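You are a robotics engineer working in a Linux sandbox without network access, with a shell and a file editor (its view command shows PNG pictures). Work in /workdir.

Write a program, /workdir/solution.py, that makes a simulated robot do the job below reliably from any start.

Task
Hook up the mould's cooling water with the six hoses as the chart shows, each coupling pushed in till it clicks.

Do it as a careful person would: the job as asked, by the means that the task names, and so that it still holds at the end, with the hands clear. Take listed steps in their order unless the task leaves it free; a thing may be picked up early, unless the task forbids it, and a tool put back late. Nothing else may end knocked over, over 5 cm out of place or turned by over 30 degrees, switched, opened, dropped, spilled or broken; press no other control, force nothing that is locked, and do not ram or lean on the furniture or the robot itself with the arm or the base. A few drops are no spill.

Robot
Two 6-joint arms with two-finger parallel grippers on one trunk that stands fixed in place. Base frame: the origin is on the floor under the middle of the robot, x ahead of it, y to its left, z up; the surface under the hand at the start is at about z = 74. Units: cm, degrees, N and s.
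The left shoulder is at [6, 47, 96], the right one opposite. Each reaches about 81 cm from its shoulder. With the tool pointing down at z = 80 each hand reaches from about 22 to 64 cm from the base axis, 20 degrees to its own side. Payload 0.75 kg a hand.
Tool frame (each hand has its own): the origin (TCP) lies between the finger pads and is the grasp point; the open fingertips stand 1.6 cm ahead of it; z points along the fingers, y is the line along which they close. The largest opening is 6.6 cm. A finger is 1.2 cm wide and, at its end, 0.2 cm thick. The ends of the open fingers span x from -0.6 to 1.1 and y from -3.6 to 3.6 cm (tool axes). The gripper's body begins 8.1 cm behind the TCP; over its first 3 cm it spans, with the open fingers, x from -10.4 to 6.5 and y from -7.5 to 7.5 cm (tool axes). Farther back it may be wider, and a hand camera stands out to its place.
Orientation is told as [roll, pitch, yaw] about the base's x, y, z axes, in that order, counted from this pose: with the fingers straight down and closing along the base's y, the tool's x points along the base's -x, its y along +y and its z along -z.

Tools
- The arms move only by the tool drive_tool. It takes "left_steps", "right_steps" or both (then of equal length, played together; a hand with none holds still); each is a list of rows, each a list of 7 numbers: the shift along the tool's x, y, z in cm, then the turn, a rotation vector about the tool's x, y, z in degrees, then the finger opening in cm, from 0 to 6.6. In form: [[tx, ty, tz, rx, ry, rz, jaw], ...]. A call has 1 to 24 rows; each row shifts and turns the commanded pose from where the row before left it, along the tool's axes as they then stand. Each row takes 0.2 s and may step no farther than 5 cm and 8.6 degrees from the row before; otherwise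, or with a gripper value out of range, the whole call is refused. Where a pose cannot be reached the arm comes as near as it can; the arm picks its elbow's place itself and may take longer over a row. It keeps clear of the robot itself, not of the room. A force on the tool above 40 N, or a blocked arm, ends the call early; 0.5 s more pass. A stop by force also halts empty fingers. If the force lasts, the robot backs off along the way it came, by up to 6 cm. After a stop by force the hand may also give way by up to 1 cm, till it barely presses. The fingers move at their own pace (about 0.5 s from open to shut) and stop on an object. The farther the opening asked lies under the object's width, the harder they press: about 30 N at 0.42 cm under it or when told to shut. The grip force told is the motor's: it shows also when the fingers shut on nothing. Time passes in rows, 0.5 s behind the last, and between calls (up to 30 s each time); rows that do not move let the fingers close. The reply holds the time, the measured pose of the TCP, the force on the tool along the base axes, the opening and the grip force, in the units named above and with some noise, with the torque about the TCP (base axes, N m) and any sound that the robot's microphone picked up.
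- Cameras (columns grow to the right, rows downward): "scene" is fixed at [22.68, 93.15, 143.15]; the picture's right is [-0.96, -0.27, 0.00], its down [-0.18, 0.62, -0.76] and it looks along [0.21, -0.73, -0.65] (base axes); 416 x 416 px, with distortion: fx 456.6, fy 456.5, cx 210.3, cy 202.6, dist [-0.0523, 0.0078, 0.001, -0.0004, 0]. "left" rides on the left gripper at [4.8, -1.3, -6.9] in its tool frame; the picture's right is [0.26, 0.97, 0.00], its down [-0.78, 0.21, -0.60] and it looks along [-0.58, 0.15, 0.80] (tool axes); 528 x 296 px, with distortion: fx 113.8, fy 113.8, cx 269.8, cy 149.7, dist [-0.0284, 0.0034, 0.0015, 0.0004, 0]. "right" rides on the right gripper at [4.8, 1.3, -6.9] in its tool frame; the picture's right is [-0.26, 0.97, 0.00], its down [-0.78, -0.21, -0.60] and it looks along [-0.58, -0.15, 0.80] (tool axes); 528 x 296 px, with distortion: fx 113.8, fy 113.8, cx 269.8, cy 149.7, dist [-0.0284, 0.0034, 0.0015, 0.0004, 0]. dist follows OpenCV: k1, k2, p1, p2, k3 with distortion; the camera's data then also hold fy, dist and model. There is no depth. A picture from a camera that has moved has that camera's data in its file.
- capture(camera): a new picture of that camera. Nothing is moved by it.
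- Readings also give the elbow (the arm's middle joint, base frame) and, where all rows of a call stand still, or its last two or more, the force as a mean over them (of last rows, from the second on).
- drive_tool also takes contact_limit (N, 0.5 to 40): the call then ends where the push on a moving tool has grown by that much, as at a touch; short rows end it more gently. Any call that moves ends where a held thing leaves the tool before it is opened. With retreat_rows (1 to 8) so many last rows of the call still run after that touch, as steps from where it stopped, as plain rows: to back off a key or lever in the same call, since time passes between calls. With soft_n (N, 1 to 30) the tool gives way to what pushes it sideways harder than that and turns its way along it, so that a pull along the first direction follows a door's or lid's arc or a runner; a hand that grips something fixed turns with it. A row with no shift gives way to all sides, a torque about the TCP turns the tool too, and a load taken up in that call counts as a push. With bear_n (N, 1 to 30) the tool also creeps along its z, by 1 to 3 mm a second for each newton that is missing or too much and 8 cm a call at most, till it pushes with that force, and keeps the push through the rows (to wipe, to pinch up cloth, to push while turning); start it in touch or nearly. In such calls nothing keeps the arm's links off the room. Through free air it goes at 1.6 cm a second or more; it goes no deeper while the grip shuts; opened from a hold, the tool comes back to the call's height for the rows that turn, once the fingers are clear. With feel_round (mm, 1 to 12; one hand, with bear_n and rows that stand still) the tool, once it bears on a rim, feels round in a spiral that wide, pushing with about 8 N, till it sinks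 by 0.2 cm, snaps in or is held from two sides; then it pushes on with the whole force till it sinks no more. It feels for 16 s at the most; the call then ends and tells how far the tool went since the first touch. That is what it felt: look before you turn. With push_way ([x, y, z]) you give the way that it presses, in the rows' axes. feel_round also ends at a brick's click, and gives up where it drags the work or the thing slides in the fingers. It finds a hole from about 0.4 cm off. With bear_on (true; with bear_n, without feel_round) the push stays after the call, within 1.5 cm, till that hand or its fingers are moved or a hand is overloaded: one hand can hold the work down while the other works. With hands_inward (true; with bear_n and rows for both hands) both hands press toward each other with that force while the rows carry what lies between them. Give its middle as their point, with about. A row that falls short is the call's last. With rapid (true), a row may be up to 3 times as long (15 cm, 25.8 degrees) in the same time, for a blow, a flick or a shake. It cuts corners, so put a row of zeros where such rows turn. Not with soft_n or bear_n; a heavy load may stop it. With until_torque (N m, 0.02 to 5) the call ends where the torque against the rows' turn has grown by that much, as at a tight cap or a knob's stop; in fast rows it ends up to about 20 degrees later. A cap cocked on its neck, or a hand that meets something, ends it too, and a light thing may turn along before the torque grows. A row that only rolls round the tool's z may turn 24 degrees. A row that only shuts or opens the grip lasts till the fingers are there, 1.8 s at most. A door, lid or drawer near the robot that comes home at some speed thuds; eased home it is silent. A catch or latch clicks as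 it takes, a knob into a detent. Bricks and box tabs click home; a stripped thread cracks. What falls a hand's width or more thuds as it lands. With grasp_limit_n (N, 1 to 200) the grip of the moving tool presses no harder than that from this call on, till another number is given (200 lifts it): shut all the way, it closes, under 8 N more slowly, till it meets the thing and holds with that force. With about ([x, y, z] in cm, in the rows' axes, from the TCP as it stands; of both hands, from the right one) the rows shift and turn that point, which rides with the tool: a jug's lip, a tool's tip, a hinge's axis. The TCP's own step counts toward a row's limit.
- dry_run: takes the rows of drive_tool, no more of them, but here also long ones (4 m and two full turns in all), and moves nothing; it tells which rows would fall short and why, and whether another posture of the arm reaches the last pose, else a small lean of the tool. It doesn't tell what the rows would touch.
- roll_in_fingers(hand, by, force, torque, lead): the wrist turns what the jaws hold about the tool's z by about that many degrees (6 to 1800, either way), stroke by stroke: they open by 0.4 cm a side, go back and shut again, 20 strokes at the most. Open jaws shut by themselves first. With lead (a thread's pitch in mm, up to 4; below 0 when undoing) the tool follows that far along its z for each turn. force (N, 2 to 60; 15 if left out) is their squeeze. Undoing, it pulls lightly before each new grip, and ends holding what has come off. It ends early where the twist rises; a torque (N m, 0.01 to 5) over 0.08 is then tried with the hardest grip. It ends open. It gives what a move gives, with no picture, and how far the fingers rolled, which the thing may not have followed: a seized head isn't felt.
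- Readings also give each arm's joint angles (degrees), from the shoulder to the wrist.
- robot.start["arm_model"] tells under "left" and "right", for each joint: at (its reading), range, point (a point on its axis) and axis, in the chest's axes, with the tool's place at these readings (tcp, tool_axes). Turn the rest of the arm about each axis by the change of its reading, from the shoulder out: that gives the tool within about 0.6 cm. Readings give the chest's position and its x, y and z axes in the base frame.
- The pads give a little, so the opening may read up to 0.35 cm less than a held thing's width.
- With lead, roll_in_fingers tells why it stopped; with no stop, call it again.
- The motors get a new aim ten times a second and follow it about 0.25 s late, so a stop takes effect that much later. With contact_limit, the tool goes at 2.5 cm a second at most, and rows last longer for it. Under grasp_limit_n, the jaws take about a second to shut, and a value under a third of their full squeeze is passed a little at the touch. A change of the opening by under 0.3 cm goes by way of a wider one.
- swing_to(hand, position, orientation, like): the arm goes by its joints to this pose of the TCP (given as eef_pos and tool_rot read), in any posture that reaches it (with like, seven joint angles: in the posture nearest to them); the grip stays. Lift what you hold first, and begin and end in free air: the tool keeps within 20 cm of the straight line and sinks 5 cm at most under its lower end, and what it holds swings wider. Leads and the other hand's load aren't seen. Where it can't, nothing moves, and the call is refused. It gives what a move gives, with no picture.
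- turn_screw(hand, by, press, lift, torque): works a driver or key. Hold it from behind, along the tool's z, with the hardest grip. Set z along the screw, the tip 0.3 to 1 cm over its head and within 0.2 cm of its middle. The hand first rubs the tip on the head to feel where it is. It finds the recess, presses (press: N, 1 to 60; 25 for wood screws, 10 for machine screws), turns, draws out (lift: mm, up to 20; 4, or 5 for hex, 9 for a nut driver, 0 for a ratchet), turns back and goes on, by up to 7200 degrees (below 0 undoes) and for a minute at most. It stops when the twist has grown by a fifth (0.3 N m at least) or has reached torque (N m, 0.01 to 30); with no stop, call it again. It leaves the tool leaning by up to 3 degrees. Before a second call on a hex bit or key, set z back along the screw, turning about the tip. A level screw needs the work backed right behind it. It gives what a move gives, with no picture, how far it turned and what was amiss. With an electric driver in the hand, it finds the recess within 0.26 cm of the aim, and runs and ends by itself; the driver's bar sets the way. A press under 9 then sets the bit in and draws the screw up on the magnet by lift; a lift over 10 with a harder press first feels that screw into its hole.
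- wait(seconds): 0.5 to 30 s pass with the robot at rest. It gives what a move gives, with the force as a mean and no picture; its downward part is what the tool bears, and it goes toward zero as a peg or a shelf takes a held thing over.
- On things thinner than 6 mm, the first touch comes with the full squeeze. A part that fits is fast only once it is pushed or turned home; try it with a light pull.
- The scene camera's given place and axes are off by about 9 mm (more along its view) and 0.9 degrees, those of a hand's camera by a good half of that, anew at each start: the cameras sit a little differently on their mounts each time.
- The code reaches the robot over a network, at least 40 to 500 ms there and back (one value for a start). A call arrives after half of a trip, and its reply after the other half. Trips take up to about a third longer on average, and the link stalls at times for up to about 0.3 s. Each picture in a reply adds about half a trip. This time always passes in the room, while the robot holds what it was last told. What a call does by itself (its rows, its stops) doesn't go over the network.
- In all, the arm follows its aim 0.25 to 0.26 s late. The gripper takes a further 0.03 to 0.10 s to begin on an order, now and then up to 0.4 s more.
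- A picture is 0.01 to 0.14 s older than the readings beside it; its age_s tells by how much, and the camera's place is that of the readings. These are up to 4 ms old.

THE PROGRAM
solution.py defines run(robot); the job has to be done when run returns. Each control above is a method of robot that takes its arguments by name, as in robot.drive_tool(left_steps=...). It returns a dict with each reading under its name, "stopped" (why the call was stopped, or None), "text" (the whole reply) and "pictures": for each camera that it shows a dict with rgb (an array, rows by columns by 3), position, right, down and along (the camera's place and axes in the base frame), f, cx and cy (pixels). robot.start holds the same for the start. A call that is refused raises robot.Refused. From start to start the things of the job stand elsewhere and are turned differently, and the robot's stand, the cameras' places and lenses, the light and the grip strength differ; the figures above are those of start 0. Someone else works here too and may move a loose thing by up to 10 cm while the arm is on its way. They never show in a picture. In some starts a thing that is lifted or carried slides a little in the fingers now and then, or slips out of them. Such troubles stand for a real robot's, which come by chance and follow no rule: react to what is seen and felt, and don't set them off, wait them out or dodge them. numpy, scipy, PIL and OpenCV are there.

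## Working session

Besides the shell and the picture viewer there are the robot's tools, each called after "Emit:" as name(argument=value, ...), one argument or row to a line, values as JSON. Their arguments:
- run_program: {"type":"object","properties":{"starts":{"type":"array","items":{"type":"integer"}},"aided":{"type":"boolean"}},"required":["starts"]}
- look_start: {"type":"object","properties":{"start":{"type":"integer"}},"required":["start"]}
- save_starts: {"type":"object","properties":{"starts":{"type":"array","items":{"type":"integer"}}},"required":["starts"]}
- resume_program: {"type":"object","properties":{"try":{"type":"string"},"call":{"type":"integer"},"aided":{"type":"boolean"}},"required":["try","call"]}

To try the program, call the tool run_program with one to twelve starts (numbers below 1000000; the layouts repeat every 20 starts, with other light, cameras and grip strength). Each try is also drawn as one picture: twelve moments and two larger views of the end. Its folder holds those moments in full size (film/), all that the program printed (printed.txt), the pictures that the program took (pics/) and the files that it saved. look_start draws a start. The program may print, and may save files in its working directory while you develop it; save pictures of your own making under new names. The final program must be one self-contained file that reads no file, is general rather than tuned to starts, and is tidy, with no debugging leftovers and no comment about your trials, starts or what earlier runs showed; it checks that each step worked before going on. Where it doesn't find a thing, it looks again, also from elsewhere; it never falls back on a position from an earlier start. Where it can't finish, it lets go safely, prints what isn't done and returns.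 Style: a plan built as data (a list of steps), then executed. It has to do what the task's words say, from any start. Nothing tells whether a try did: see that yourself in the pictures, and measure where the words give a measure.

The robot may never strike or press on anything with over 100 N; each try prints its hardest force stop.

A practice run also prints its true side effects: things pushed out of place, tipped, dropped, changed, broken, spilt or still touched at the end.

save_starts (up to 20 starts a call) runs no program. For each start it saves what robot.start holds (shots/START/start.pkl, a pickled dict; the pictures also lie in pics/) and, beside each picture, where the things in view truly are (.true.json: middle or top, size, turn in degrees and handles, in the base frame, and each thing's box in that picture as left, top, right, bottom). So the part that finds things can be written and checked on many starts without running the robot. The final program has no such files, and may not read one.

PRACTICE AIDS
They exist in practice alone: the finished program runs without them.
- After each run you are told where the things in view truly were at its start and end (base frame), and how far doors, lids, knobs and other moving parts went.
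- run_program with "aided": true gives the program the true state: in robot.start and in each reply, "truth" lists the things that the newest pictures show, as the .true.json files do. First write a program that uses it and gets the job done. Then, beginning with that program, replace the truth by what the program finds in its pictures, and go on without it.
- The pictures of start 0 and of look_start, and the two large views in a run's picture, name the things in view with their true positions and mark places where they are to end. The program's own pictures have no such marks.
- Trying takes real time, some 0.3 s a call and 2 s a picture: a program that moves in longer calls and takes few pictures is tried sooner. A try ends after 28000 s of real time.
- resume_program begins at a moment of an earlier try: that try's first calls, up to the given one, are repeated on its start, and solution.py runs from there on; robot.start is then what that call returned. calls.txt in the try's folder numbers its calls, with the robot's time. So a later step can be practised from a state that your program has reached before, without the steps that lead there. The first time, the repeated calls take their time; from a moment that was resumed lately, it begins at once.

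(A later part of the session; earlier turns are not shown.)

View /workdir/v/all.png

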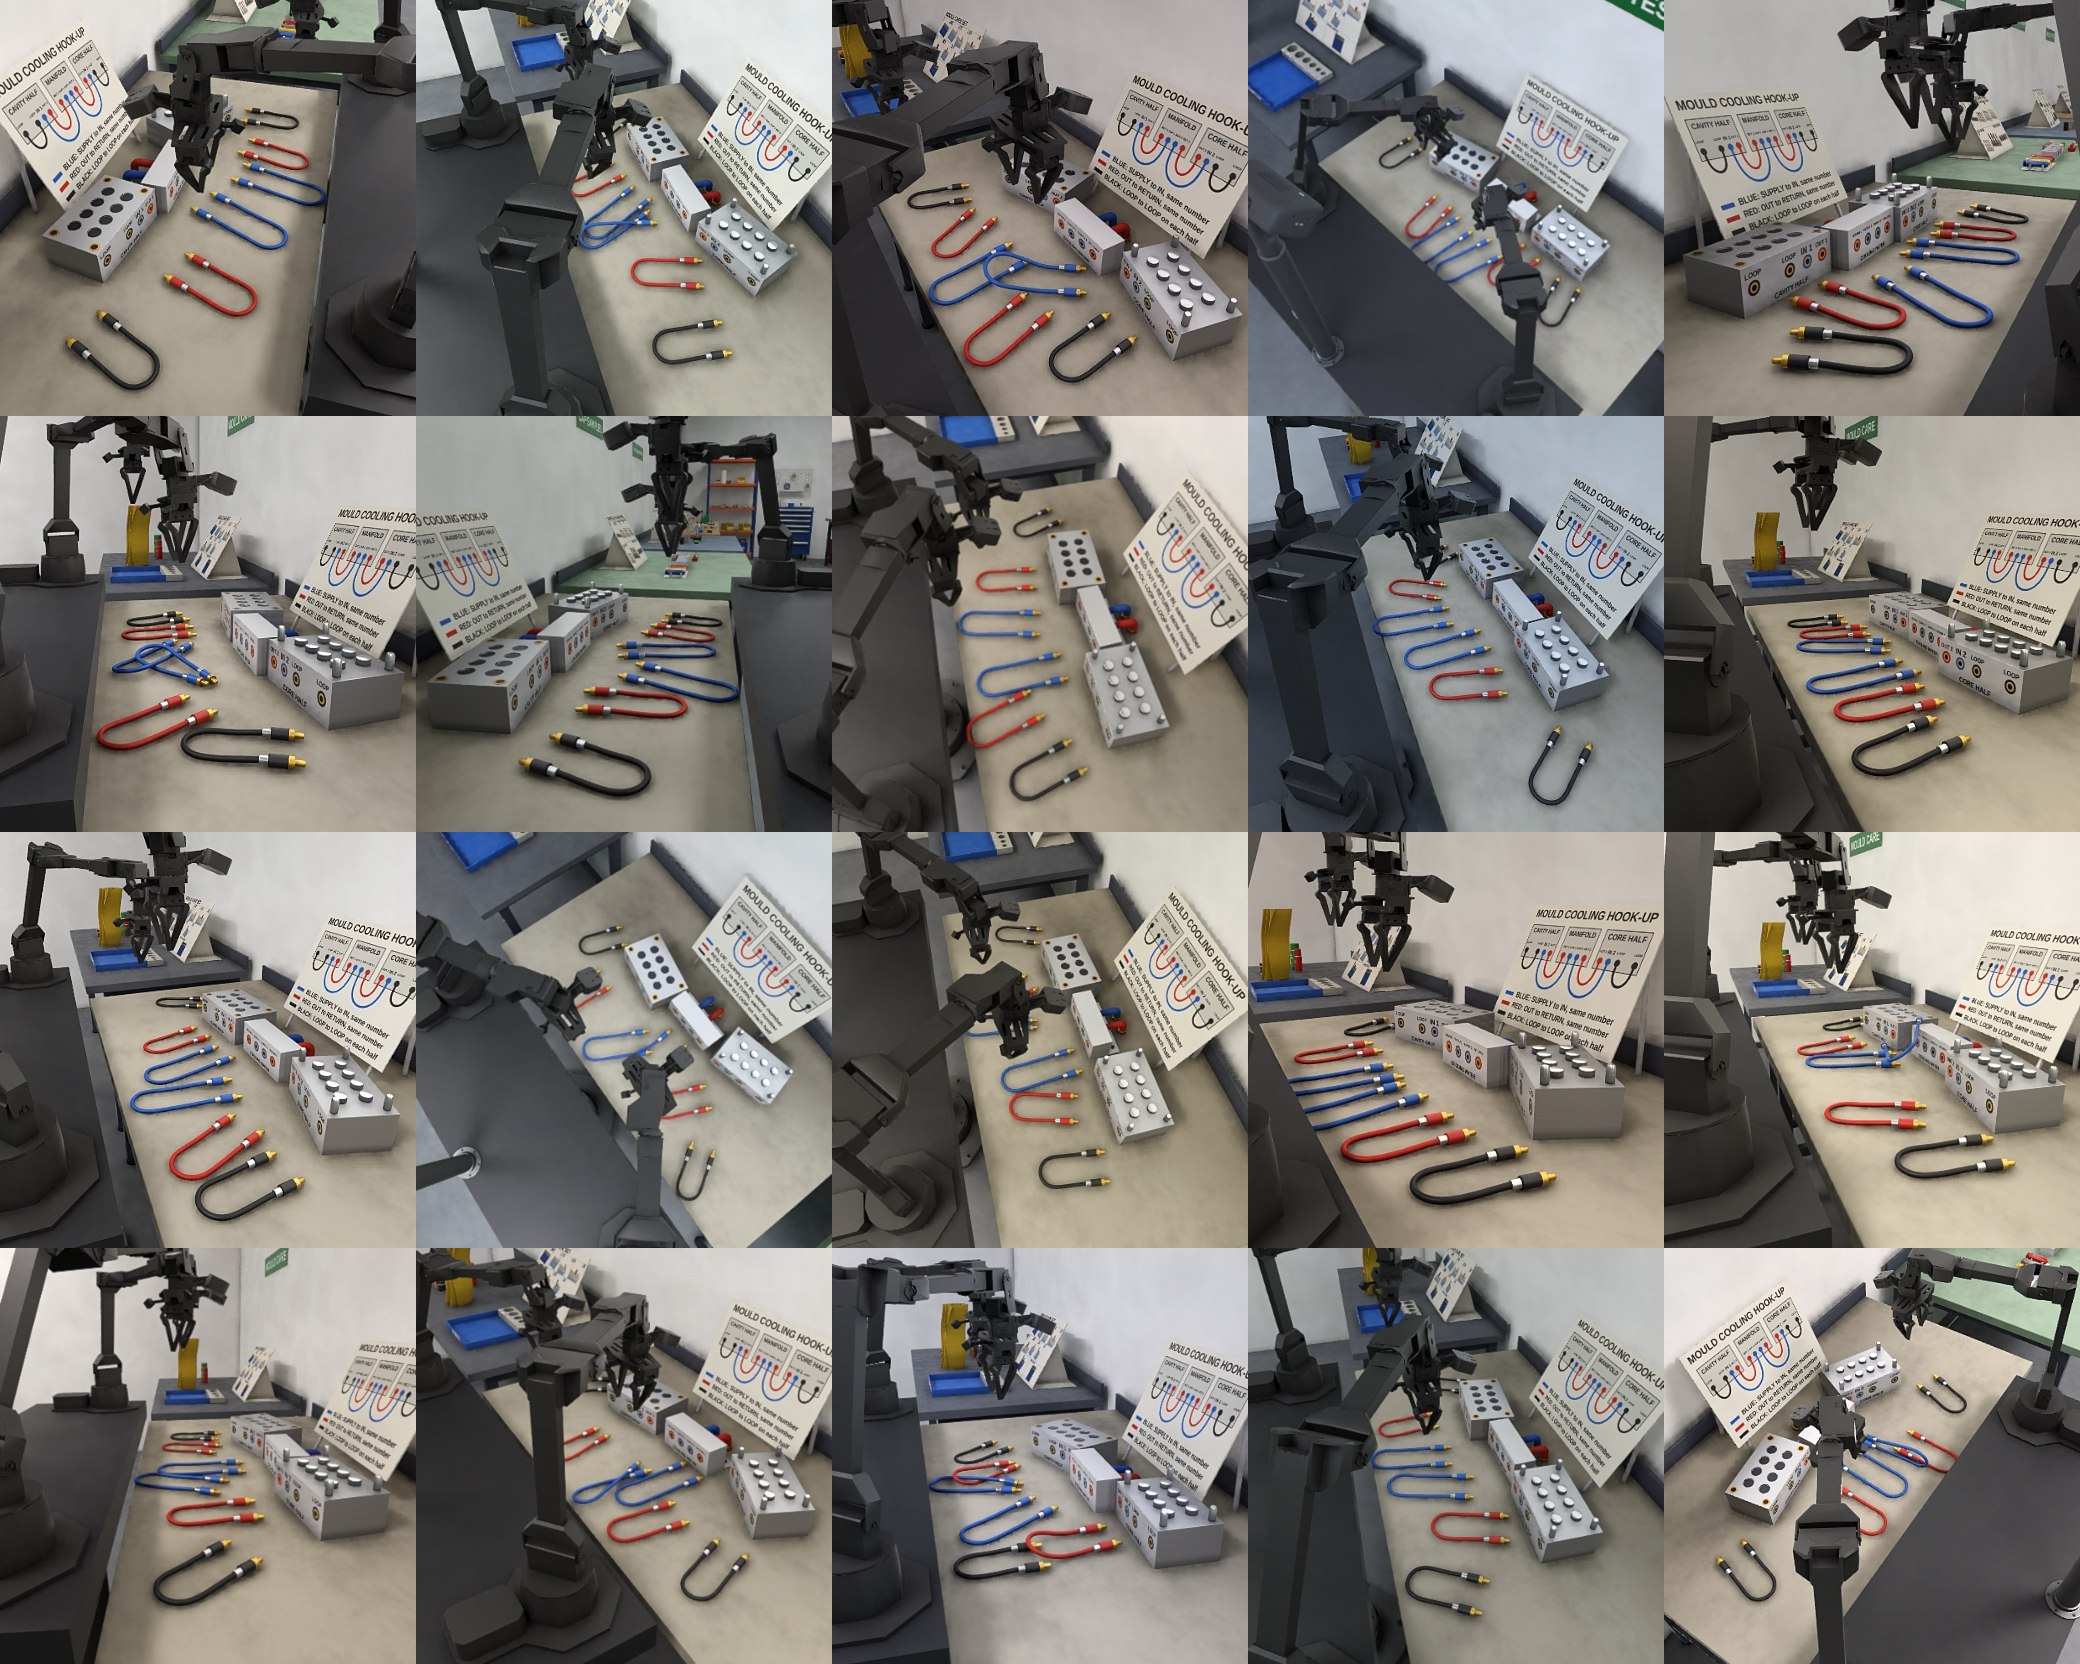

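View /workdir/v/s0.png

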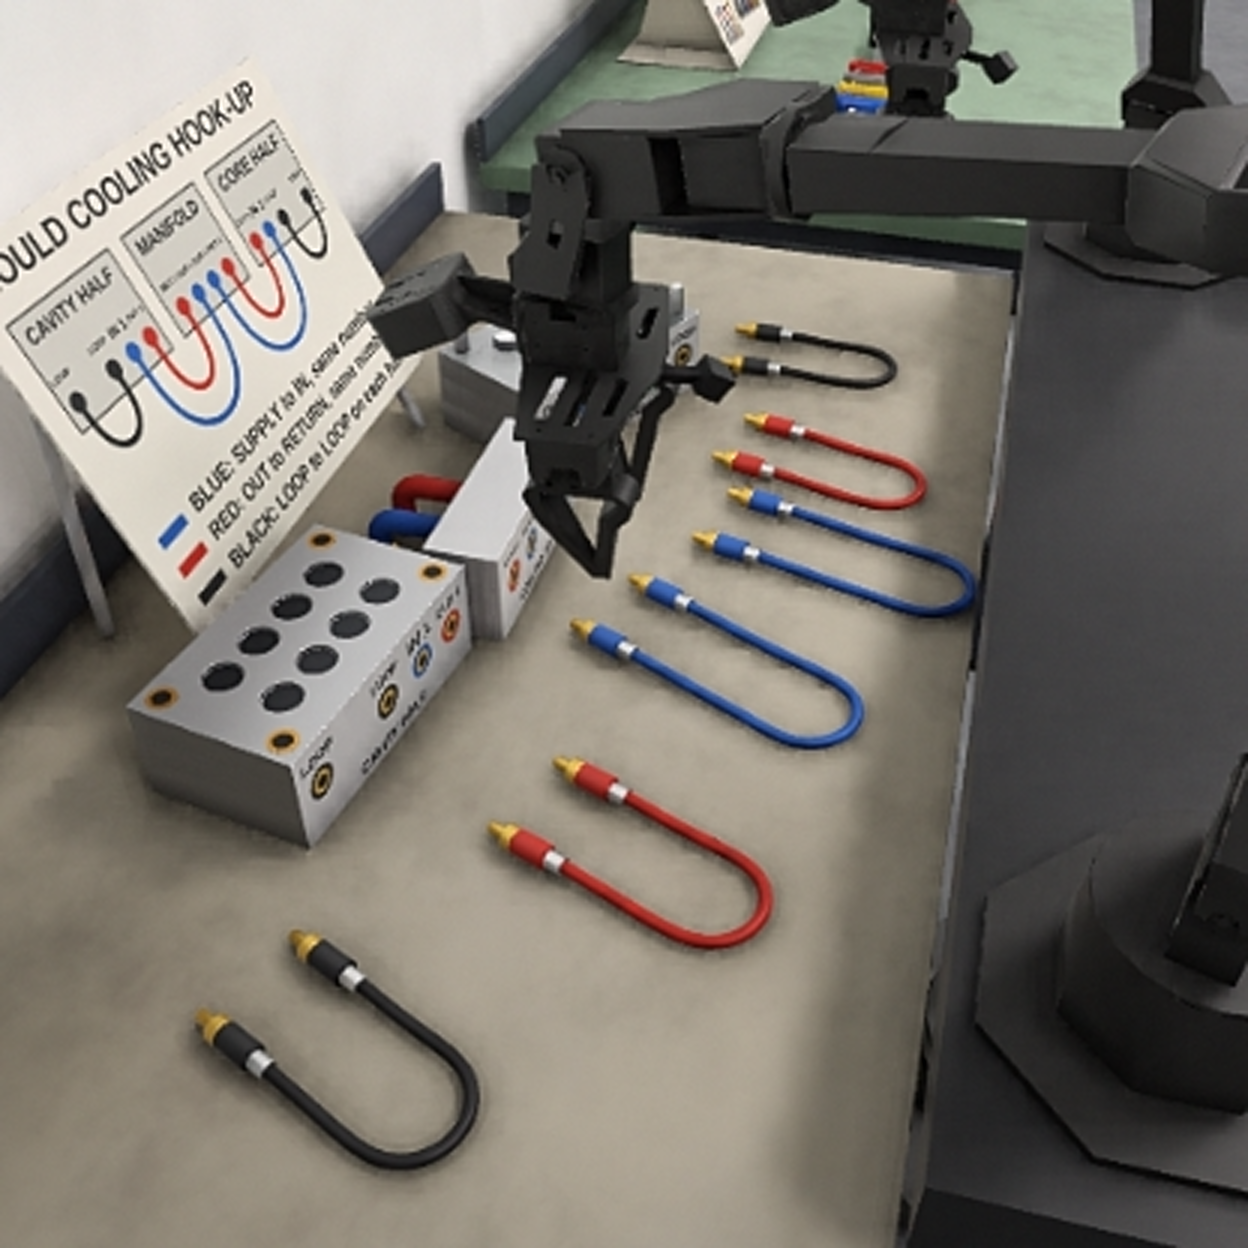

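```bash
cd /workdir; python3 -c "
import pickle,cv2,numpy as np,json
names=set()
for i in range(20):
    d=pickle.load(open(f'shots/{i}/start.pkl','rb'))
    T={}
    for c in ['scene','left','right']:
        for t in json.load(open(f'shots/{i}/pics/000_{c}.true.json'))['things']:
            T[(t['name'],tuple(t.get('centre',t.get('top',[]))))]=t
            names.add(t['name'])
    print(i,d['left_eef_pos'],d['left_tool_rot'],d['right_eef_pos'],d['right_tool_rot'],d['chest position'],d['arm_model']['left']['point'][1],d['arm_model']['right']['point'][1])
    for c,p in d['pictures'].items(): print('    ',c,p['rgb'].shape,p['f'],p['cx'],p['cy'],p['dist'],p['model'],p['position'])
    cs=sorted([t for t in T.values() if t['name']=='hose coupling'],key=lambda t:-t['centre'][1])
    print('   ',len(cs),[(t['centre'],t['yaw'],t['tilt']) for t in cs])
print(names)
"
```

```text
0 [39.5, 36.74, 100.89] [0.1, 0.6, 0.0] [28.68, -4.53, 105.36] [-0.7, 0.4, 0.1] [-0.01, 0.01, 96.0] [6.0, 47.0, 0.0] [6.0, -47.0, 0.0]
     scene (416, 416, 3) 456.6 210.3 202.6 [-0.0523  0.0078  0.001  -0.0004  0.    ] radial [ 22.68  93.15 143.15]
     right (296, 528, 3) 113.8 269.8 149.7 [-0.0284  0.0034  0.0015  0.0004  0.    ] radial [ 23.95  -3.07 112.39]
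     left (296, 528, 3) 113.8 269.8 149.7 [-0.0284  0.0034  0.0015  0.0004  0.    ] radial [ 34.85  35.4  107.87]
    10 [([56.1, 57.3, 74.9], -112.0, 90), ([53.4, 50.6, 74.9], -112.0, 90), ([44.6, 39.0, 74.9], -109.0, 90), ([42.2, 32.2, 74.9], -109.0, 90), ([45.4, 17.9, 74.9], -113.0, 90), ([42.7, 11.3, 74.9], -113.0, 90), ([38.8, 4.0, 74.9], -103.0, 90), ([37.3, -3.0, 74.9], -102.0, 90), ([39.8, -8.4, 74.9], -102.0, 90), ([38.4, -15.4, 74.9], -102.0, 90)]
1 [34.0, 24.33, 104.17] [0.4, 0.4, -0.1] [28.16, -7.18, 106.18] [-0.6, 0.1, 0.0] [-0.0, 0.01, 95.99] [6.0, 47.0, 0.0] [6.0, -47.0, 0.0]
     scene (416, 416, 3) 373.4 210.3 202.6 [-0.0523  0.0078  0.001  -0.0004  0.    ] radial [ 14.52 -64.22 157.61]
     right (296, 528, 3) 113.8 269.8 149.7 [-0.0284  0.0034  0.0015  0.0004  0.    ] radial [ 23.41  -5.92 113.18]
     left (296, 528, 3) 113.8 269.8 149.7 [-0.0284  0.0034  0.0015  0.0004  0.    ] radial [ 29.17  23.06 111.12]
    10 [([50.5, 50.7, 74.9], -60.0, 90), ([54.1, 44.5, 74.9], -60.0, 90), ([40.1, 24.4, 74.9], -77.0, 90), ([41.7, 17.3, 74.9], -77.0, 90), ([42.6, 11.0, 74.9], -65.0, 90), ([45.6, 4.5, 74.9], -65.0, 90), ([42.8, -0.1, 75.0], 112.0, 96), ([43.2, -3.0, 75.1], 72.0, 84), ([49.1, -18.7, 74.9], -114.0, 90), ([46.0, -25.7, 74.9], -115.0, 90)]
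2 [27.5, 9.19, 106.67] [0.6, 0.4, -0.1] [38.78, -26.37, 105.84] [-0.3, 0.5, 0.0] [-0.02, -0.0, 96.0] [6.0, 47.0, 0.0] [6.0, -47.0, 0.0]
     scene (416, 416, 3) 435.1 210.3 202.6 [-0.0523  0.0078  0.001  -0.0004  0.    ] radial [ 11.2  -74.91 142.36]
     right (296, 528, 3) 113.8 269.8 149.7 [-0.0284  0.0034  0.0015  0.0004  0.    ] radial [ 34.12 -24.99 112.89]
     left (296, 528, 3) 113.8 269.8 149.7 [-0.0284  0.0034  0.0015  0.0004  0.    ] radial [ 22.82   7.79 113.62]
    10 [([44.8, 24.1, 74.9], -108.0, 90), ([42.6, 17.2, 74.9], -108.0, 90), ([41.7, 10.6, 74.9], -62.0, 90), ([45.1, 4.3, 74.9], -62.0, 90), ([43.3, -5.7, 74.9], -83.0, 90), ([44.2, -12.9, 74.9], -83.0, 90), ([53.7, -19.9, 74.9], -125.0, 90), ([38.6, -21.7, 74.9], -75.0, 90), ([49.6, -25.7, 74.9], -125.0, 90), ([40.5, -28.7, 74.9], -75.0, 90)]
3 [40.44, 21.11, 100.85] [0.3, 0.6, 0.0] [33.37, -11.87, 98.47] [-0.5, 0.4, 0.0] [-0.0, 0.0, 96.02] [6.0, 47.0, 0.0] [6.0, -47.0, 0.0]
     scene (416, 416, 3) 537.1 210.3 202.6 [-0.0523  0.0078  0.001  -0.0004  0.    ] radial [-31.57 -62.84 229.98]
     right (296, 528, 3) 113.8 269.8 149.7 [-0.0284  0.0034  0.0015  0.0004  0.    ] radial [ 28.71 -10.49 105.5 ]
     left (296, 528, 3) 113.8 269.8 149.7 [-0.0284  0.0034  0.0015  0.0004  0.    ] radial [ 35.74  19.74 107.84]
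    10 [([51.7, 49.6, 74.9], -96.0, 90), ([51.0, 42.4, 74.9], -95.0, 90), ([39.4, 22.2, 74.9], -84.0, 90), ([40.2, 15.0, 74.9], -84.0, 90), ([38.9, 10.5, 74.9], -98.0, 90), ([38.0, 3.4, 74.9], -98.0, 90), ([40.3, -3.0, 74.9], -107.0, 90), ([38.2, -9.9, 74.9], -107.0, 90), ([46.9, -12.6, 74.9], -96.0, 90), ([46.1, -19.8, 74.9], -96.0, 90)]
4 [34.11, 9.36, 103.88] [0.5, 0.5, -0.1] [38.37, -16.6, 98.44] [-0.4, 0.5, 0.2] [-0.0, -0.01, 95.99] [6.0, 47.0, 0.0] [6.0, -47.0, 0.0]
     scene (416, 416, 3) 493.1 210.3 202.6 [-0.0523  0.0078  0.001  -0.0004  0.    ] radial [  8.3   73.1  109.03]
     right (296, 528, 3) 113.8 269.8 149.7 [-0.0284  0.0034  0.0015  0.0004  0.    ] radial [ 33.71 -15.37 105.47]
     left (296, 528, 3) 113.8 269.8 149.7 [-0.0284  0.0034  0.0015  0.0004  0.    ] radial [ 29.3    8.04 110.84]
    10 [([42.7, 29.8, 74.9], -70.0, 90), ([45.1, 23.0, 74.9], -70.0, 90), ([51.5, 15.8, 74.9], -96.0, 90), ([50.8, 8.6, 74.9], -95.0, 90), ([44.2, 3.0, 74.9], -117.0, 90), ([40.9, -3.4, 74.9], -117.0, 90), ([44.8, -12.0, 74.9], -77.0, 90), ([46.5, -19.0, 74.9], -76.0, 90), ([43.9, -26.3, 74.9], -76.0, 90), ([45.7, -33.2, 74.9], -76.0, 90)]
5 [26.59, 11.63, 108.33] [0.5, 0.3, 0.0] [32.96, -12.63, 98.47] [-0.5, 0.6, 0.2] [-0.0, -0.01, 96.01] [6.0, 47.0, 0.0] [6.0, -47.0, 0.0]
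     scene (416, 416, 3) 452.1 210.3 202.6 [-0.0523  0.0078  0.001  -0.0004  0.    ] radial [ 21.9  -94.42 107.26]
     right (296, 528, 3) 113.8 269.8 149.7 [-0.0284  0.0034  0.0015  0.0004  0.    ] radial [ 28.19 -11.23 105.52]
     left (296, 528, 3) 113.8 269.8 149.7 [-0.0284  0.0034  0.0015  0.0004  0.    ] radial [ 21.96  10.32 115.25]
    10 [([37.4, 34.6, 74.9], -81.0, 90), ([38.6, 27.5, 74.9], -81.0, 90), ([38.2, 20.2, 74.9], -93.0, 90), ([37.8, 13.0, 74.9], -93.0, 90), ([33.3, 6.7, 74.9], -47.0, 90), ([36.8, 3.3, 74.9], -38.0, 88), ([38.1, -15.1, 75.0], -160.0, 86), ([35.6, -16.3, 74.9], -141.0, 91), ([30.7, -24.7, 74.9], -61.0, 90), ([34.1, -31.0, 74.9], -61.0, 90)]
6 [31.62, 16.02, 107.16] [0.6, 0.4, 0.0] [34.14, -9.09, 98.44] [-0.6, 0.4, 0.1] [0.01, -0.01, 96.0] [6.0, 47.0, 0.0] [6.0, -47.0, 0.0]
     scene (416, 416, 3) 432.9 210.3 202.6 [-0.0523  0.0078  0.001  -0.0004  0.    ] radial [ 24.76  89.49 108.6 ]
     right (296, 528, 3) 113.8 269.8 149.7 [-0.0284  0.0034  0.0015  0.0004  0.    ] radial [ 29.5   -7.82 105.44]
     left (296, 528, 3) 113.8 269.8 149.7 [-0.0284  0.0034  0.0015  0.0004  0.    ] radial [ 26.82  14.66 114.1 ]
    10 [([45.4, 42.6, 74.9], -104.0, 90), ([43.7, 35.6, 74.9], -104.0, 90), ([42.6, 25.7, 74.9], -85.0, 90), ([43.3, 18.5, 74.9], -85.0, 90), ([38.8, 11.6, 74.9], -109.0, 90), ([36.4, 4.8, 74.9], -109.0, 90), ([41.2, -1.0, 74.9], -76.0, 90), ([43.0, -8.0, 74.9], -75.0, 90), ([38.9, -18.3, 74.9], -101.0, 90), ([37.5, -25.4, 74.9], -101.0, 90)]
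7 [34.07, 9.64, 98.39] [0.7, 0.5, 0.0] [25.97, -12.89, 107.65] [-0.5, 0.3, 0.1] [0.0, 0.0, 96.01] [6.0, 47.0, 0.0] [6.0, -47.0, 0.0]
     scene (416, 416, 3) 384.9 210.3 202.6 [-0.0523  0.0078  0.001  -0.0004  0.    ] radial [ 32.03 -62.32 165.01]
     right (296, 528, 3) 113.8 269.8 149.7 [-0.0284  0.0034  0.0015  0.0004  0.    ] radial [ 21.22 -11.67 114.68]
     left (296, 528, 3) 113.8 269.8 149.7 [-0.0284  0.0034  0.0015  0.0004  0.    ] radial [ 29.29   8.36 105.36]
    10 [([59.6, 41.0, 74.9], -73.0, 90), ([61.7, 34.2, 74.9], -72.0, 90), ([47.3, 16.0, 74.9], -102.0, 90), ([45.8, 9.0, 74.9], -102.0, 90), ([44.6, -0.2, 74.9], -106.0, 90), ([42.6, -7.2, 74.9], -106.0, 90), ([46.4, -15.3, 74.9], -91.0, 90), ([46.3, -22.5, 74.9], -91.0, 90), ([36.2, -24.2, 74.9], -76.0, 90), ([38.0, -31.2, 74.9], -76.0, 90)]
8 [36.89, 19.84, 102.3] [0.4, 0.3, 0.0] [32.49, -14.11, 105.95] [-0.6, 0.4, 0.1] [-0.02, -0.0, 96.0] [6.0, 47.0, 0.0] [6.0, -47.0, 0.0]
     scene (416, 416, 3) 377.3 210.3 202.6 [-0.0523  0.0078  0.001  -0.0004  0.    ] radial [ 16.19 -77.43 149.65]
     right (296, 528, 3) 113.8 269.8 149.7 [-0.0284  0.0034  0.0015  0.0004  0.    ] radial [ 27.83 -12.72 112.95]
     left (296, 528, 3) 113.8 269.8 149.7 [-0.0284  0.0034  0.0015  0.0004  0.    ] radial [ 32.17  18.47 109.26]
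    10 [([53.6, 39.8, 74.9], -71.0, 90), ([56.0, 33.0, 74.9], -71.0, 90), ([45.4, 18.9, 74.9], -124.0, 90), ([41.3, 12.9, 74.9], -124.0, 90), ([41.7, 6.8, 74.9], -99.0, 90), ([40.5, -0.3, 74.9], -99.0, 90), ([46.7, -6.0, 74.9], -91.0, 90), ([46.6, -13.2, 74.9], -91.0, 90), ([46.0, -20.9, 74.9], -107.0, 90), ([43.9, -27.8, 74.9], -107.0, 90)]
9 [38.02, 30.63, 108.68] [0.3, 0.5, 0.0] [27.9, -7.85, 105.05] [-0.6, 0.2, 0.0] [0.01, -0.0, 96.02] [6.0, 47.0, 0.0] [6.0, -47.0, 0.0]
     scene (416, 416, 3) 425.3 210.3 202.6 [-0.0523  0.0078  0.001  -0.0004  0.    ] radial [  9.9  -80.46 106.91]
     right (296, 528, 3) 113.8 269.8 149.7 [-0.0284  0.0034  0.0015  0.0004  0.    ] radial [ 23.23  -6.57 112.08]
     left (296, 528, 3) 113.8 269.8 149.7 [-0.0284  0.0034  0.0015  0.0004  0.    ] radial [ 33.19  29.29 115.63]
    10 [([46.1, 41.2, 74.9], -98.0, 90), ([45.1, 34.0, 74.9], -98.0, 90), ([48.6, 27.8, 74.9], -104.0, 90), ([46.9, 20.8, 74.9], -104.0, 90), ([49.6, 13.6, 74.9], -116.0, 90), ([46.4, 7.1, 74.9], -116.0, 90), ([45.9, -1.2, 74.9], -84.0, 90), ([46.6, -8.4, 74.9], -84.0, 90), ([43.7, -14.8, 74.9], -90.0, 90), ([43.7, -22.0, 74.9], -90.0, 90)]
10 [34.42, 8.25, 98.42] [0.5, 0.5, -0.1] [32.68, -26.09, 109.1] [-0.3, 0.5, 0.1] [0.01, -0.01, 96.0] [6.0, 47.0, 0.0] [6.0, -47.0, 0.0]
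     scene (416, 416, 3) 404.8 210.3 202.6 [-0.0523  0.0078  0.001  -0.0004  0.    ] radial [ 16.27 -94.57 122.72]
     right (296, 528, 3) 113.8 269.8 149.7 [-0.0284  0.0034  0.0015  0.0004  0.    ] radial [ 27.94 -24.71 116.13]
     left (296, 528, 3) 113.8 269.8 149.7 [-0.0284  0.0034  0.0015  0.0004  0.    ] radial [ 29.72   6.87 105.38]
    10 [([58.7, 33.6, 74.9], -119.0, 90), ([55.2, 27.3, 74.9], -119.0, 90), ([47.3, 9.4, 74.9], -76.0, 90), ([49.1, 2.4, 74.9], -75.0, 90), ([48.6, -4.5, 74.9], -75.0, 90), ([50.4, -11.5, 74.9], -75.0, 90), ([45.3, -20.1, 74.9], -96.0, 90), ([44.6, -27.3, 74.9], -96.0, 90), ([40.8, -34.3, 74.9], -65.0, 90), ([43.8, -40.8, 74.9], -65.0, 90)]
11 [26.88, 11.05, 106.65] [0.6, 0.3, -0.1] [32.81, -13.24, 100.79] [-0.6, 0.4, 0.0] [-0.01, 0.02, 96.0] [6.0, 47.0, 0.0] [6.0, -47.0, 0.0]
     scene (416, 416, 3) 333.8 210.3 202.6 [-0.0523  0.0078  0.001  -0.0004  0.    ] radial [ 26.59 -14.99 184.56]
     right (296, 528, 3) 113.8 269.8 149.7 [-0.0284  0.0034  0.0015  0.0004  0.    ] radial [ 28.01 -11.87 107.82]
     left (296, 528, 3) 113.8 269.8 149.7 [-0.0284  0.0034  0.0015  0.0004  0.    ] radial [ 22.2    9.74 113.6 ]
    10 [([60.3, 39.8, 74.9], -110.0, 90), ([57.8, 33.0, 74.9], -110.0, 90), ([44.1, 29.6, 74.9], -94.0, 90), ([43.7, 22.4, 74.9], -94.0, 90), ([44.9, 3.0, 74.9], -118.0, 90), ([51.1, -2.6, 74.9], -86.0, 91), ([41.5, -3.3, 74.9], -118.0, 90), ([51.9, -9.9, 75.0], -84.0, 95), ([48.8, -23.0, 74.9], -113.0, 90), ([45.9, -29.6, 74.9], -113.0, 90)]
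12 [34.31, 8.69, 98.42] [0.6, 0.4, -0.1] [34.9, -23.0, 101.4] [-0.4, 0.5, 0.1] [-0.0, -0.01, 96.0] [6.0, 47.0, 0.0] [6.0, -47.0, 0.0]
     scene (416, 416, 3) 365.6 210.3 202.6 [-0.0523  0.0078  0.001  -0.0004  0.    ] radial [ 32.08 -63.26 169.22]
     right (296, 528, 3) 113.8 269.8 149.7 [-0.0284  0.0034  0.0015  0.0004  0.    ] radial [ 30.11 -21.71 108.44]
     left (296, 528, 3) 113.8 269.8 149.7 [-0.0284  0.0034  0.0015  0.0004  0.    ] radial [ 29.62   7.41 105.37]
    10 [([55.9, 37.4, 74.9], -113.0, 90), ([53.1, 30.8, 74.9], -113.0, 90), ([45.2, 15.3, 74.9], -71.0, 90), ([47.3, 8.9, 74.9], -69.0, 90), ([43.7, -1.6, 74.9], -112.0, 90), ([42.9, -4.7, 74.9], -96.0, 90), ([51.4, -15.6, 74.9], -87.0, 90), ([51.8, -22.8, 74.9], -87.0, 90), ([48.3, -29.0, 74.9], -108.0, 90), ([46.0, -35.8, 74.9], -108.0, 90)]
13 [35.02, 22.95, 104.02] [0.6, 0.5, 0.0] [34.84, -6.2, 98.26] [-0.8, 0.5, 0.1] [0.01, 0.01, 96.01] [6.0, 47.0, 0.0] [6.0, -47.0, 0.0]
     scene (416, 416, 3) 511.7 210.3 202.6 [-0.0523  0.0078  0.001  -0.0004  0.    ] radial [  9.39 -84.72 106.85]
     right (296, 528, 3) 113.8 269.8 149.7 [-0.0284  0.0034  0.0015  0.0004  0.    ] radial [ 30.14  -4.76 105.27]
     left (296, 528, 3) 113.8 269.8 149.7 [-0.0284  0.0034  0.0015  0.0004  0.    ] radial [ 30.35  21.57 110.98]
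    10 [([51.9, 48.7, 74.9], -68.0, 90), ([54.7, 42.0, 74.9], -68.0, 90), ([40.1, 27.3, 74.9], -90.0, 90), ([40.1, 20.1, 74.9], -89.0, 90), ([38.5, 8.9, 74.9], -93.0, 90), ([38.2, 1.7, 74.9], -93.0, 90), ([36.9, -3.2, 74.9], -79.0, 90), ([38.3, -10.2, 74.9], -79.0, 90), ([38.6, -19.1, 74.9], -89.0, 90), ([38.8, -26.1, 74.9], -88.0, 90)]
14 [32.35, 14.5, 104.37] [0.5, 0.5, 0.0] [32.9, -13.06, 100.61] [-0.6, 0.4, 0.0] [-0.0, 0.01, 96.01] [6.0, 47.0, 0.0] [6.0, -47.0, 0.0]
     scene (416, 416, 3) 420.7 210.3 202.6 [-0.0523  0.0078  0.001  -0.0004  0.    ] radial [ 10.93 -89.37 109.93]
     right (296, 528, 3) 113.8 269.8 149.7 [-0.0284  0.0034  0.0015  0.0004  0.    ] radial [ 28.24 -11.79 107.63]
     left (296, 528, 3) 113.8 269.8 149.7 [-0.0284  0.0034  0.0015  0.0004  0.    ] radial [ 27.57  13.17 111.31]
    10 [([55.8, 41.4, 74.9], -80.0, 90), ([57.1, 34.3, 74.9], -80.0, 90), ([45.1, 20.8, 74.9], -82.0, 90), ([46.1, 13.7, 74.9], -82.0, 90), ([52.7, 10.6, 75.2], -12.0, 79), ([61.2, 6.5, 82.6], -32.0, 90), ([50.5, 4.5, 74.9], -109.0, 90), ([48.3, -2.7, 74.9], -110.0, 90), ([43.2, -25.1, 74.9], -119.0, 90), ([39.7, -31.4, 74.9], -119.0, 90)]
15 [31.13, 16.86, 106.77] [0.4, 0.3, -0.2] [28.52, -5.3, 106.94] [-0.6, 0.4, 0.1] [0.02, -0.01, 96.02] [6.0, 47.0, 0.0] [6.0, -47.0, 0.0]
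     scene (416, 416, 3) 381.5 210.3 202.6 [-0.0523  0.0078  0.001  -0.0004  0.    ] radial [ 28.57 -89.79 109.41]
     right (296, 528, 3) 113.8 269.8 149.7 [-0.0284  0.0034  0.0015  0.0004  0.    ] radial [ 23.82  -4.07 113.95]
     left (296, 528, 3) 113.8 269.8 149.7 [-0.0284  0.0034  0.0015  0.0004  0.    ] radial [ 26.3   15.56 113.71]
    10 [([41.6, 38.9, 74.9], -104.0, 90), ([39.9, 31.9, 74.9], -104.0, 90), ([40.4, 24.8, 74.9], -112.0, 90), ([37.8, 18.1, 74.9], -112.0, 90), ([43.8, 7.8, 74.9], -95.0, 90), ([43.2, 0.7, 74.9], -95.0, 90), ([38.2, -4.3, 74.9], -114.0, 90), ([35.3, -10.8, 74.9], -114.0, 90), ([41.7, -17.2, 74.9], -88.0, 90), ([41.9, -24.4, 74.9], -88.0, 90)]
16 [28.66, 4.42, 103.97] [0.7, 0.3, 0.0] [35.21, -22.62, 103.93] [-0.3, 0.3, 0.2] [0.0, 0.01, 95.99] [6.0, 47.0, 0.0] [6.0, -47.0, 0.0]
     scene (416, 416, 3) 521.8 210.3 202.6 [-0.0523  0.0078  0.001  -0.0004  0.    ] radial [ -14.74 -103.85  159.95]
     right (296, 528, 3) 113.8 269.8 149.7 [-0.0284  0.0034  0.0015  0.0004  0.    ] radial [ 30.38 -21.36 110.93]
     left (296, 528, 3) 113.8 269.8 149.7 [-0.0284  0.0034  0.0015  0.0004  0.    ] radial [ 23.95   3.13 110.91]
    10 [([62.1, 34.2, 74.9], -120.0, 90), ([58.4, 28.0, 74.9], -120.0, 90), ([42.2, 9.0, 74.9], -85.0, 90), ([42.9, 3.8, 74.9], -75.0, 90), ([43.5, -12.3, 75.2], 117.0, 86), ([43.7, -15.2, 75.0], 77.0, 95), ([53.7, -17.6, 74.9], -92.0, 90), ([53.4, -24.8, 74.9], -92.0, 90), ([41.8, -28.6, 74.9], -100.0, 90), ([40.6, -35.7, 74.9], -100.0, 90)]
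17 [32.85, 13.24, 104.88] [0.3, 0.5, -0.1] [32.42, -14.28, 103.97] [-0.4, 0.4, 0.0] [-0.02, 0.01, 95.99] [6.0, 47.0, 0.0] [6.0, -47.0, 0.0]
     scene (416, 416, 3) 537.1 210.3 202.6 [-0.0523  0.0078  0.001  -0.0004  0.    ] radial [  14.61 -114.65  129.77]
     right (296, 528, 3) 113.8 269.8 149.7 [-0.0284  0.0034  0.0015  0.0004  0.    ] radial [ 27.71 -13.06 110.99]
     left (296, 528, 3) 113.8 269.8 149.7 [-0.0284  0.0034  0.0015  0.0004  0.    ] radial [ 28.06  11.99 111.86]
    10 [([37.0, 33.3, 74.9], -60.0, 90), ([40.6, 27.0, 74.9], -60.0, 90), ([38.6, 16.7, 75.0], -78.0, 85), ([39.9, 13.4, 74.9], -60.0, 90), ([38.1, 4.6, 75.0], -117.0, 85), ([36.6, 0.4, 74.9], -106.0, 90), ([39.2, -6.4, 74.9], -60.0, 90), ([42.8, -12.6, 74.9], -60.0, 90), ([49.8, -22.2, 74.9], -87.0, 90), ([50.3, -29.4, 75.0], -85.0, 93)]
18 [33.15, 25.53, 111.42] [0.3, 0.5, -0.2] [35.11, -4.18, 100.78] [-0.7, 0.5, 0.1] [0.0, -0.02, 96.0] [6.0, 47.0, 0.0] [6.0, -47.0, 0.0]
     scene (416, 416, 3) 375.8 210.3 202.6 [-0.0523  0.0078  0.001  -0.0004  0.    ] radial [ 23.5  -66.92 146.94]
     right (296, 528, 3) 113.8 269.8 149.7 [-0.0284  0.0034  0.0015  0.0004  0.    ] radial [ 30.48  -2.81 107.82]
     left (296, 528, 3) 113.8 269.8 149.7 [-0.0284  0.0034  0.0015  0.0004  0.    ] radial [ 28.41  24.16 118.37]
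    10 [([61.6, 48.7, 74.9], -123.0, 90), ([57.7, 42.6, 74.9], -123.0, 90), ([42.5, 32.4, 74.9], -89.0, 90), ([42.6, 25.2, 74.9], -89.0, 90), ([43.5, 15.0, 74.9], -103.0, 90), ([41.9, 7.9, 74.9], -103.0, 90), ([46.2, 1.6, 74.9], -110.0, 90), ([43.8, -5.2, 74.9], -110.0, 90), ([50.1, -13.5, 74.9], -111.0, 90), ([47.6, -20.2, 74.9], -111.0, 90)]
19 [34.84, 6.33, 98.31] [0.7, 0.4, -0.1] [42.28, -37.78, 105.29] [-0.1, 0.6, 0.1] [-0.0, 0.0, 96.0] [6.0, 47.0, 0.0] [6.0, -47.0, 0.0]
     scene (416, 416, 3) 515.1 210.3 202.6 [-0.0523  0.0078  0.001  -0.0004  0.    ] radial [-10.38  59.07 190.3 ]
     right (296, 528, 3) 113.8 269.8 149.7 [-0.0284  0.0034  0.0015  0.0004  0.    ] radial [ 37.63 -36.53 112.34]
     left (296, 528, 3) 113.8 269.8 149.7 [-0.0284  0.0034  0.0015  0.0004  0.    ] radial [ 30.05   4.97 105.26]
    10 [([52.3, 33.3, 74.9], -104.0, 90), ([50.6, 26.3, 74.9], -104.0, 90), ([40.6, 6.1, 74.9], -90.0, 90), ([40.6, -1.1, 74.9], -90.0, 90), ([46.6, -7.6, 74.9], -93.0, 90), ([46.3, -14.8, 74.9], -93.0, 90), ([44.7, -18.5, 75.0], 111.0, 92), ([44.9, -20.3, 75.4], 18.0, 70), ([34.1, -21.6, 74.9], -89.0, 90), ([34.3, -29.1, 74.9], -90.0, 90)]
{'red hose', 'black hose', 'blue hose', 'hose coupling'}
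```

```bash
cd /workdir; python3 -c "
import pickle,cv2,numpy as np
ims=[pickle.load(open(f'shots/{i}/start.pkl','rb'))['pictures'][c]['rgb'] for i in range(10) for c in ['left','right']]
ims=[cv2.resize(i,(528,296)) for i in ims]
g=np.vstack([np.hstack(ims[r*4:r*4+4]) for r in range(5)])
cv2.imwrite('v/all.png',g[...,::-1])
"
```

```text
(no output)
```

View /workdir/v/all.png

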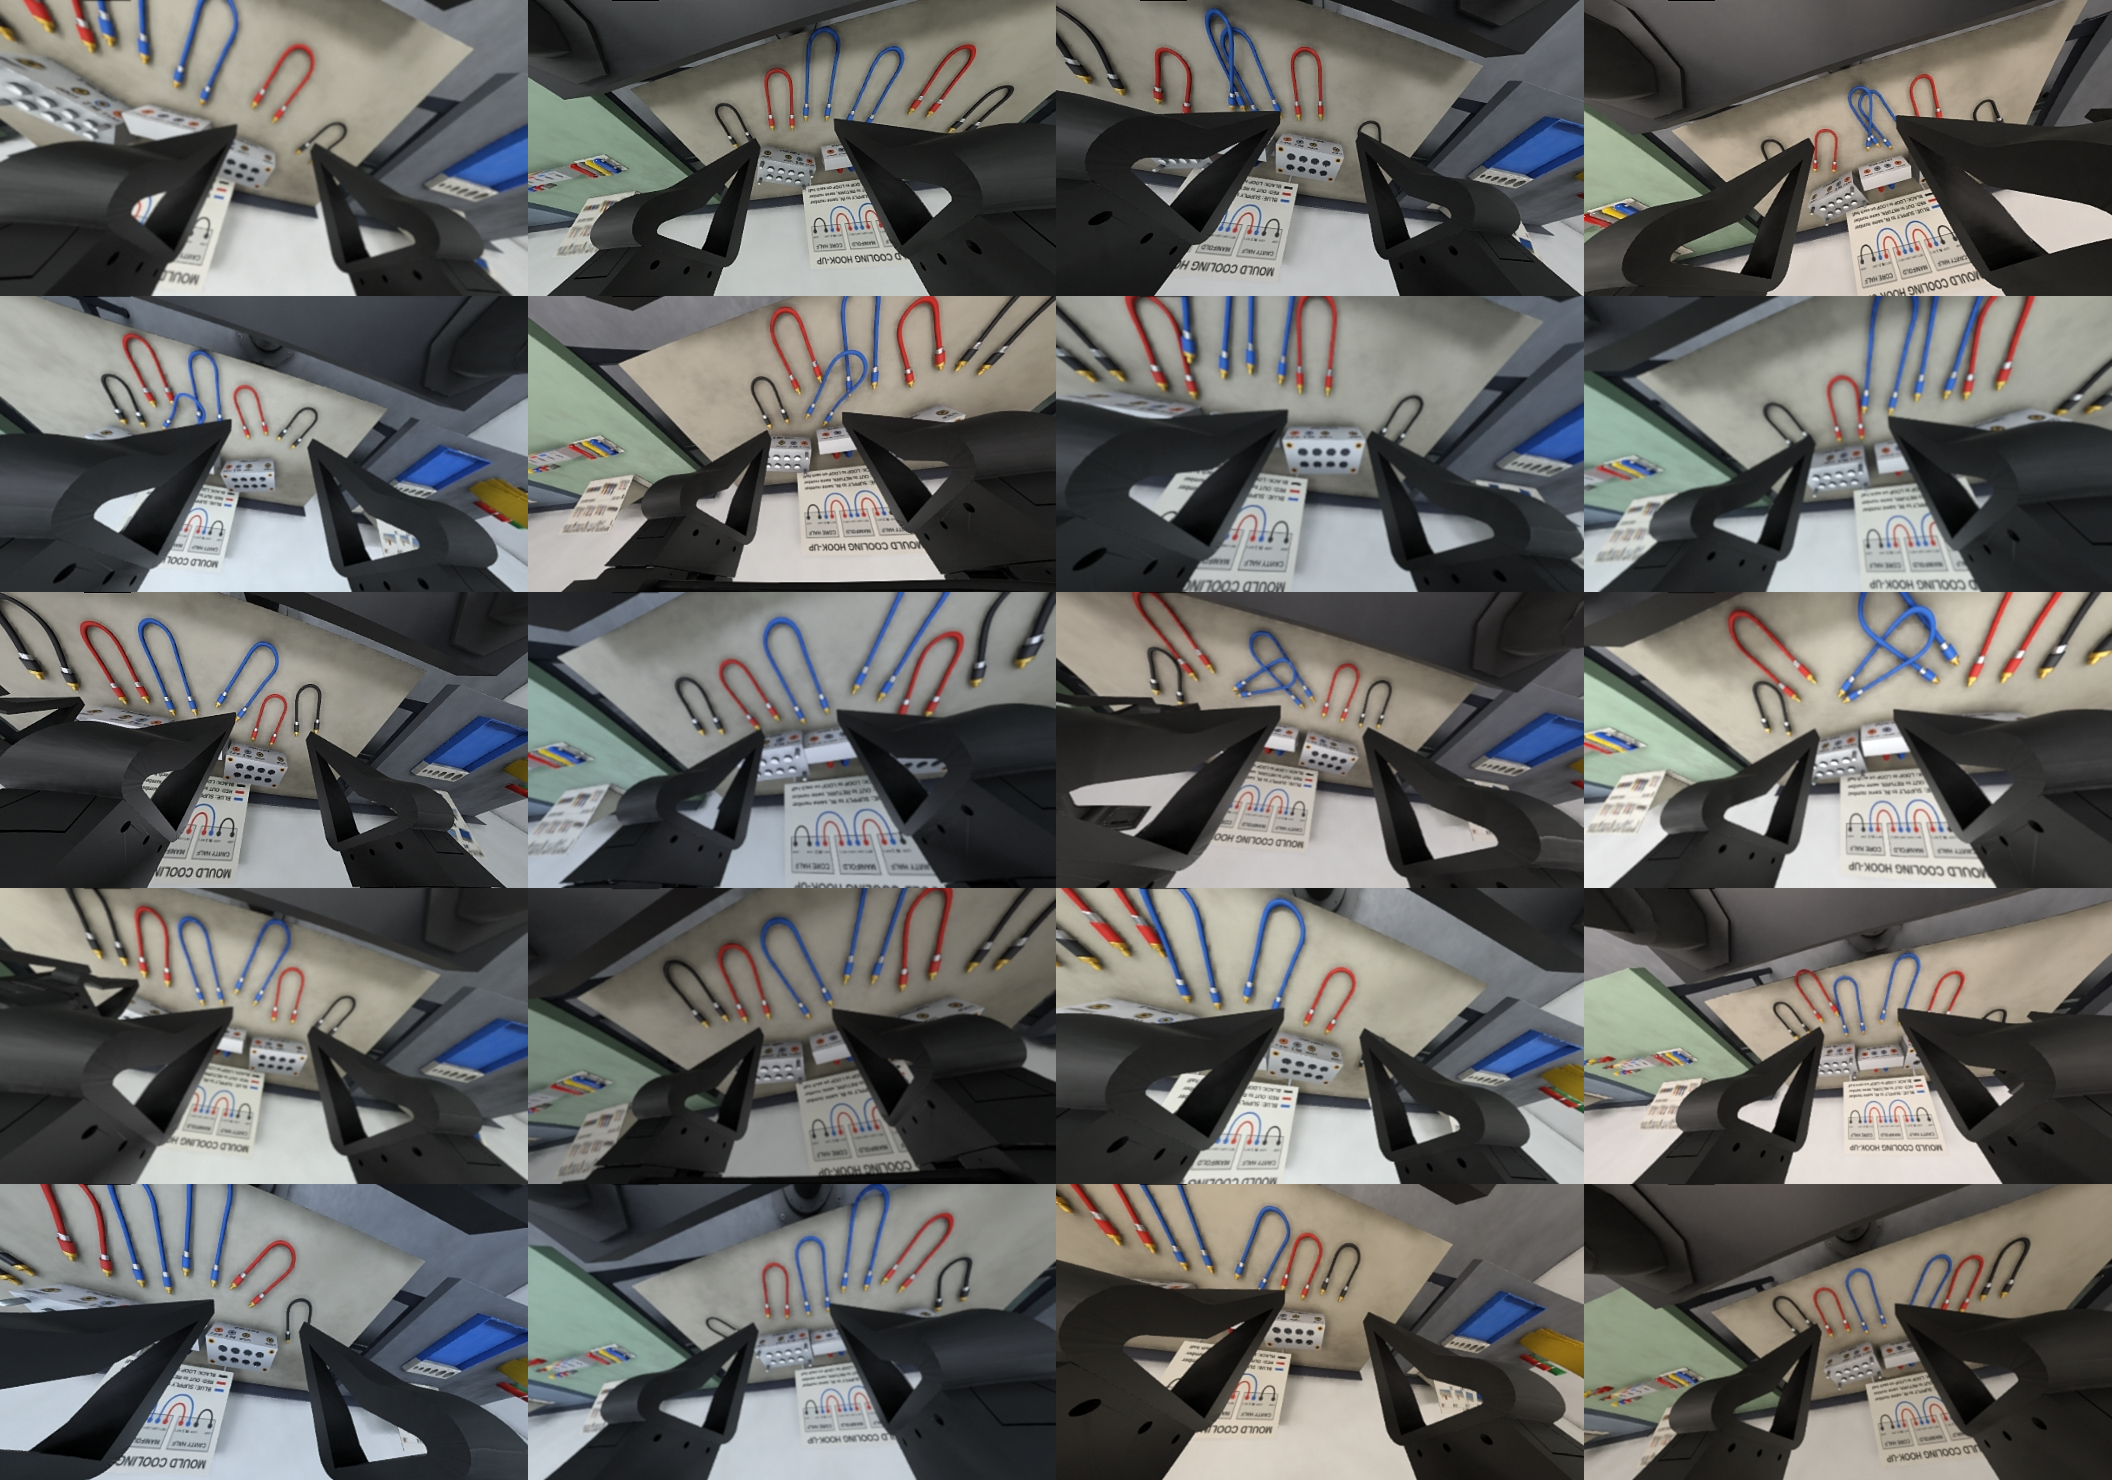

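```bash
cd /workdir; pip list 2>/dev/null | head -30; which gcc g++ cc; cat > solution.py <<'EOF'
import numpy as np, pickle, time, os
from scipy.spatial.transform import Rotation as Rot
R0=np.diag([-1.,1,-1])
def rot(rpy): return Rot.from_euler('xyz',rpy,degrees=True).as_matrix()@R0
def rows_to(p,R,p1,R1,jaw,step=3.,turn=7.):
    rv=Rot.from_matrix(R.T@R1).as_rotvec(degrees=True)
    n=int(max(1,np.ceil(np.linalg.norm(p1-p)/step),np.ceil(np.linalg.norm(rv)/turn)))
    out=[];d=(p1-p)/n;Q=R.copy();dR=Rot.from_rotvec(rv/n,degrees=True).as_matrix()
    for i in range(n):
        out.append([*map(float,Q.T@d),*map(float,rv/n),jaw]);Q=Q@dR
    return out
def run(robot):
    log=[]
    s=robot.start
    print(os.getcwd(), [a for a in dir(robot) if not a.startswith('_')])
    p=np.array(s['left_eef_pos']);R=rot(s['left_tool_rot'])
    first=True
    for p1,rpy in [([40,28,95],[0,0,0]),([40,28,95],[0,0,0]),([40,28,95],[0,0,0]),([45,28,88],[0,-20,0]),([50,28,83],[0,-20,0]),([50,28,83],[0,-20,0]),([50,28.3,83],[0,-20,0]),([50,28.6,83],[0,-20,0]),([50,28.9,83],[0,-20,0]),([50,28.6,83],[0,-20,0]),([50,28.3,83],[0,-20,0]),([50,28.,83],[0,-20,0]),([50,28.,83.3],[0,-20,0]),([50,28.,83.6],[0,-20,0]),([50,28.,83.9],[0,-20,0]),([50,28.,83.6],[0,-20,0]),([50,28.,83.3],[0,-20,0]),([50,28.,83.],[0,-20,0]),([50,10,83],[0,-20,0]),([45,10,83],[0,-40,0])]:
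        p1=np.array(p1,float);R1=rot(rpy)
        big=np.linalg.norm(p1-p)>1
        r=robot.drive_tool(left_steps=rows_to(p,R,p1,R1,6.6))
        p,R=p1,R1
        if first: print(r['text']); print({k:v for k,v in r.items() if k not in('pictures','text','truth')}); print(list(r['pictures']))
        print(r['t'],p1,rpy,r['left_eef_pos'],r['left_tool_rot'],r['left_wrist_force'],r['stopped'])
        log.append(r)
        if big:
            c=robot.capture(camera='left'); log.append(c)
            if first: print(c['text'],c.keys())
        first=False
    pickle.dump(log,open('log.pkl','wb'))
EOF
```

```text
which: no gcc in (/usr/local/sbin:/usr/local/bin:/usr/sbin:/usr/bin:/sbin:/bin)
which: no g++ in (/usr/local/sbin:/usr/local/bin:/usr/sbin:/usr/bin:/sbin:/bin)
which: no cc in (/usr/local/sbin:/usr/local/bin:/usr/sbin:/usr/bin:/sbin:/bin)
```

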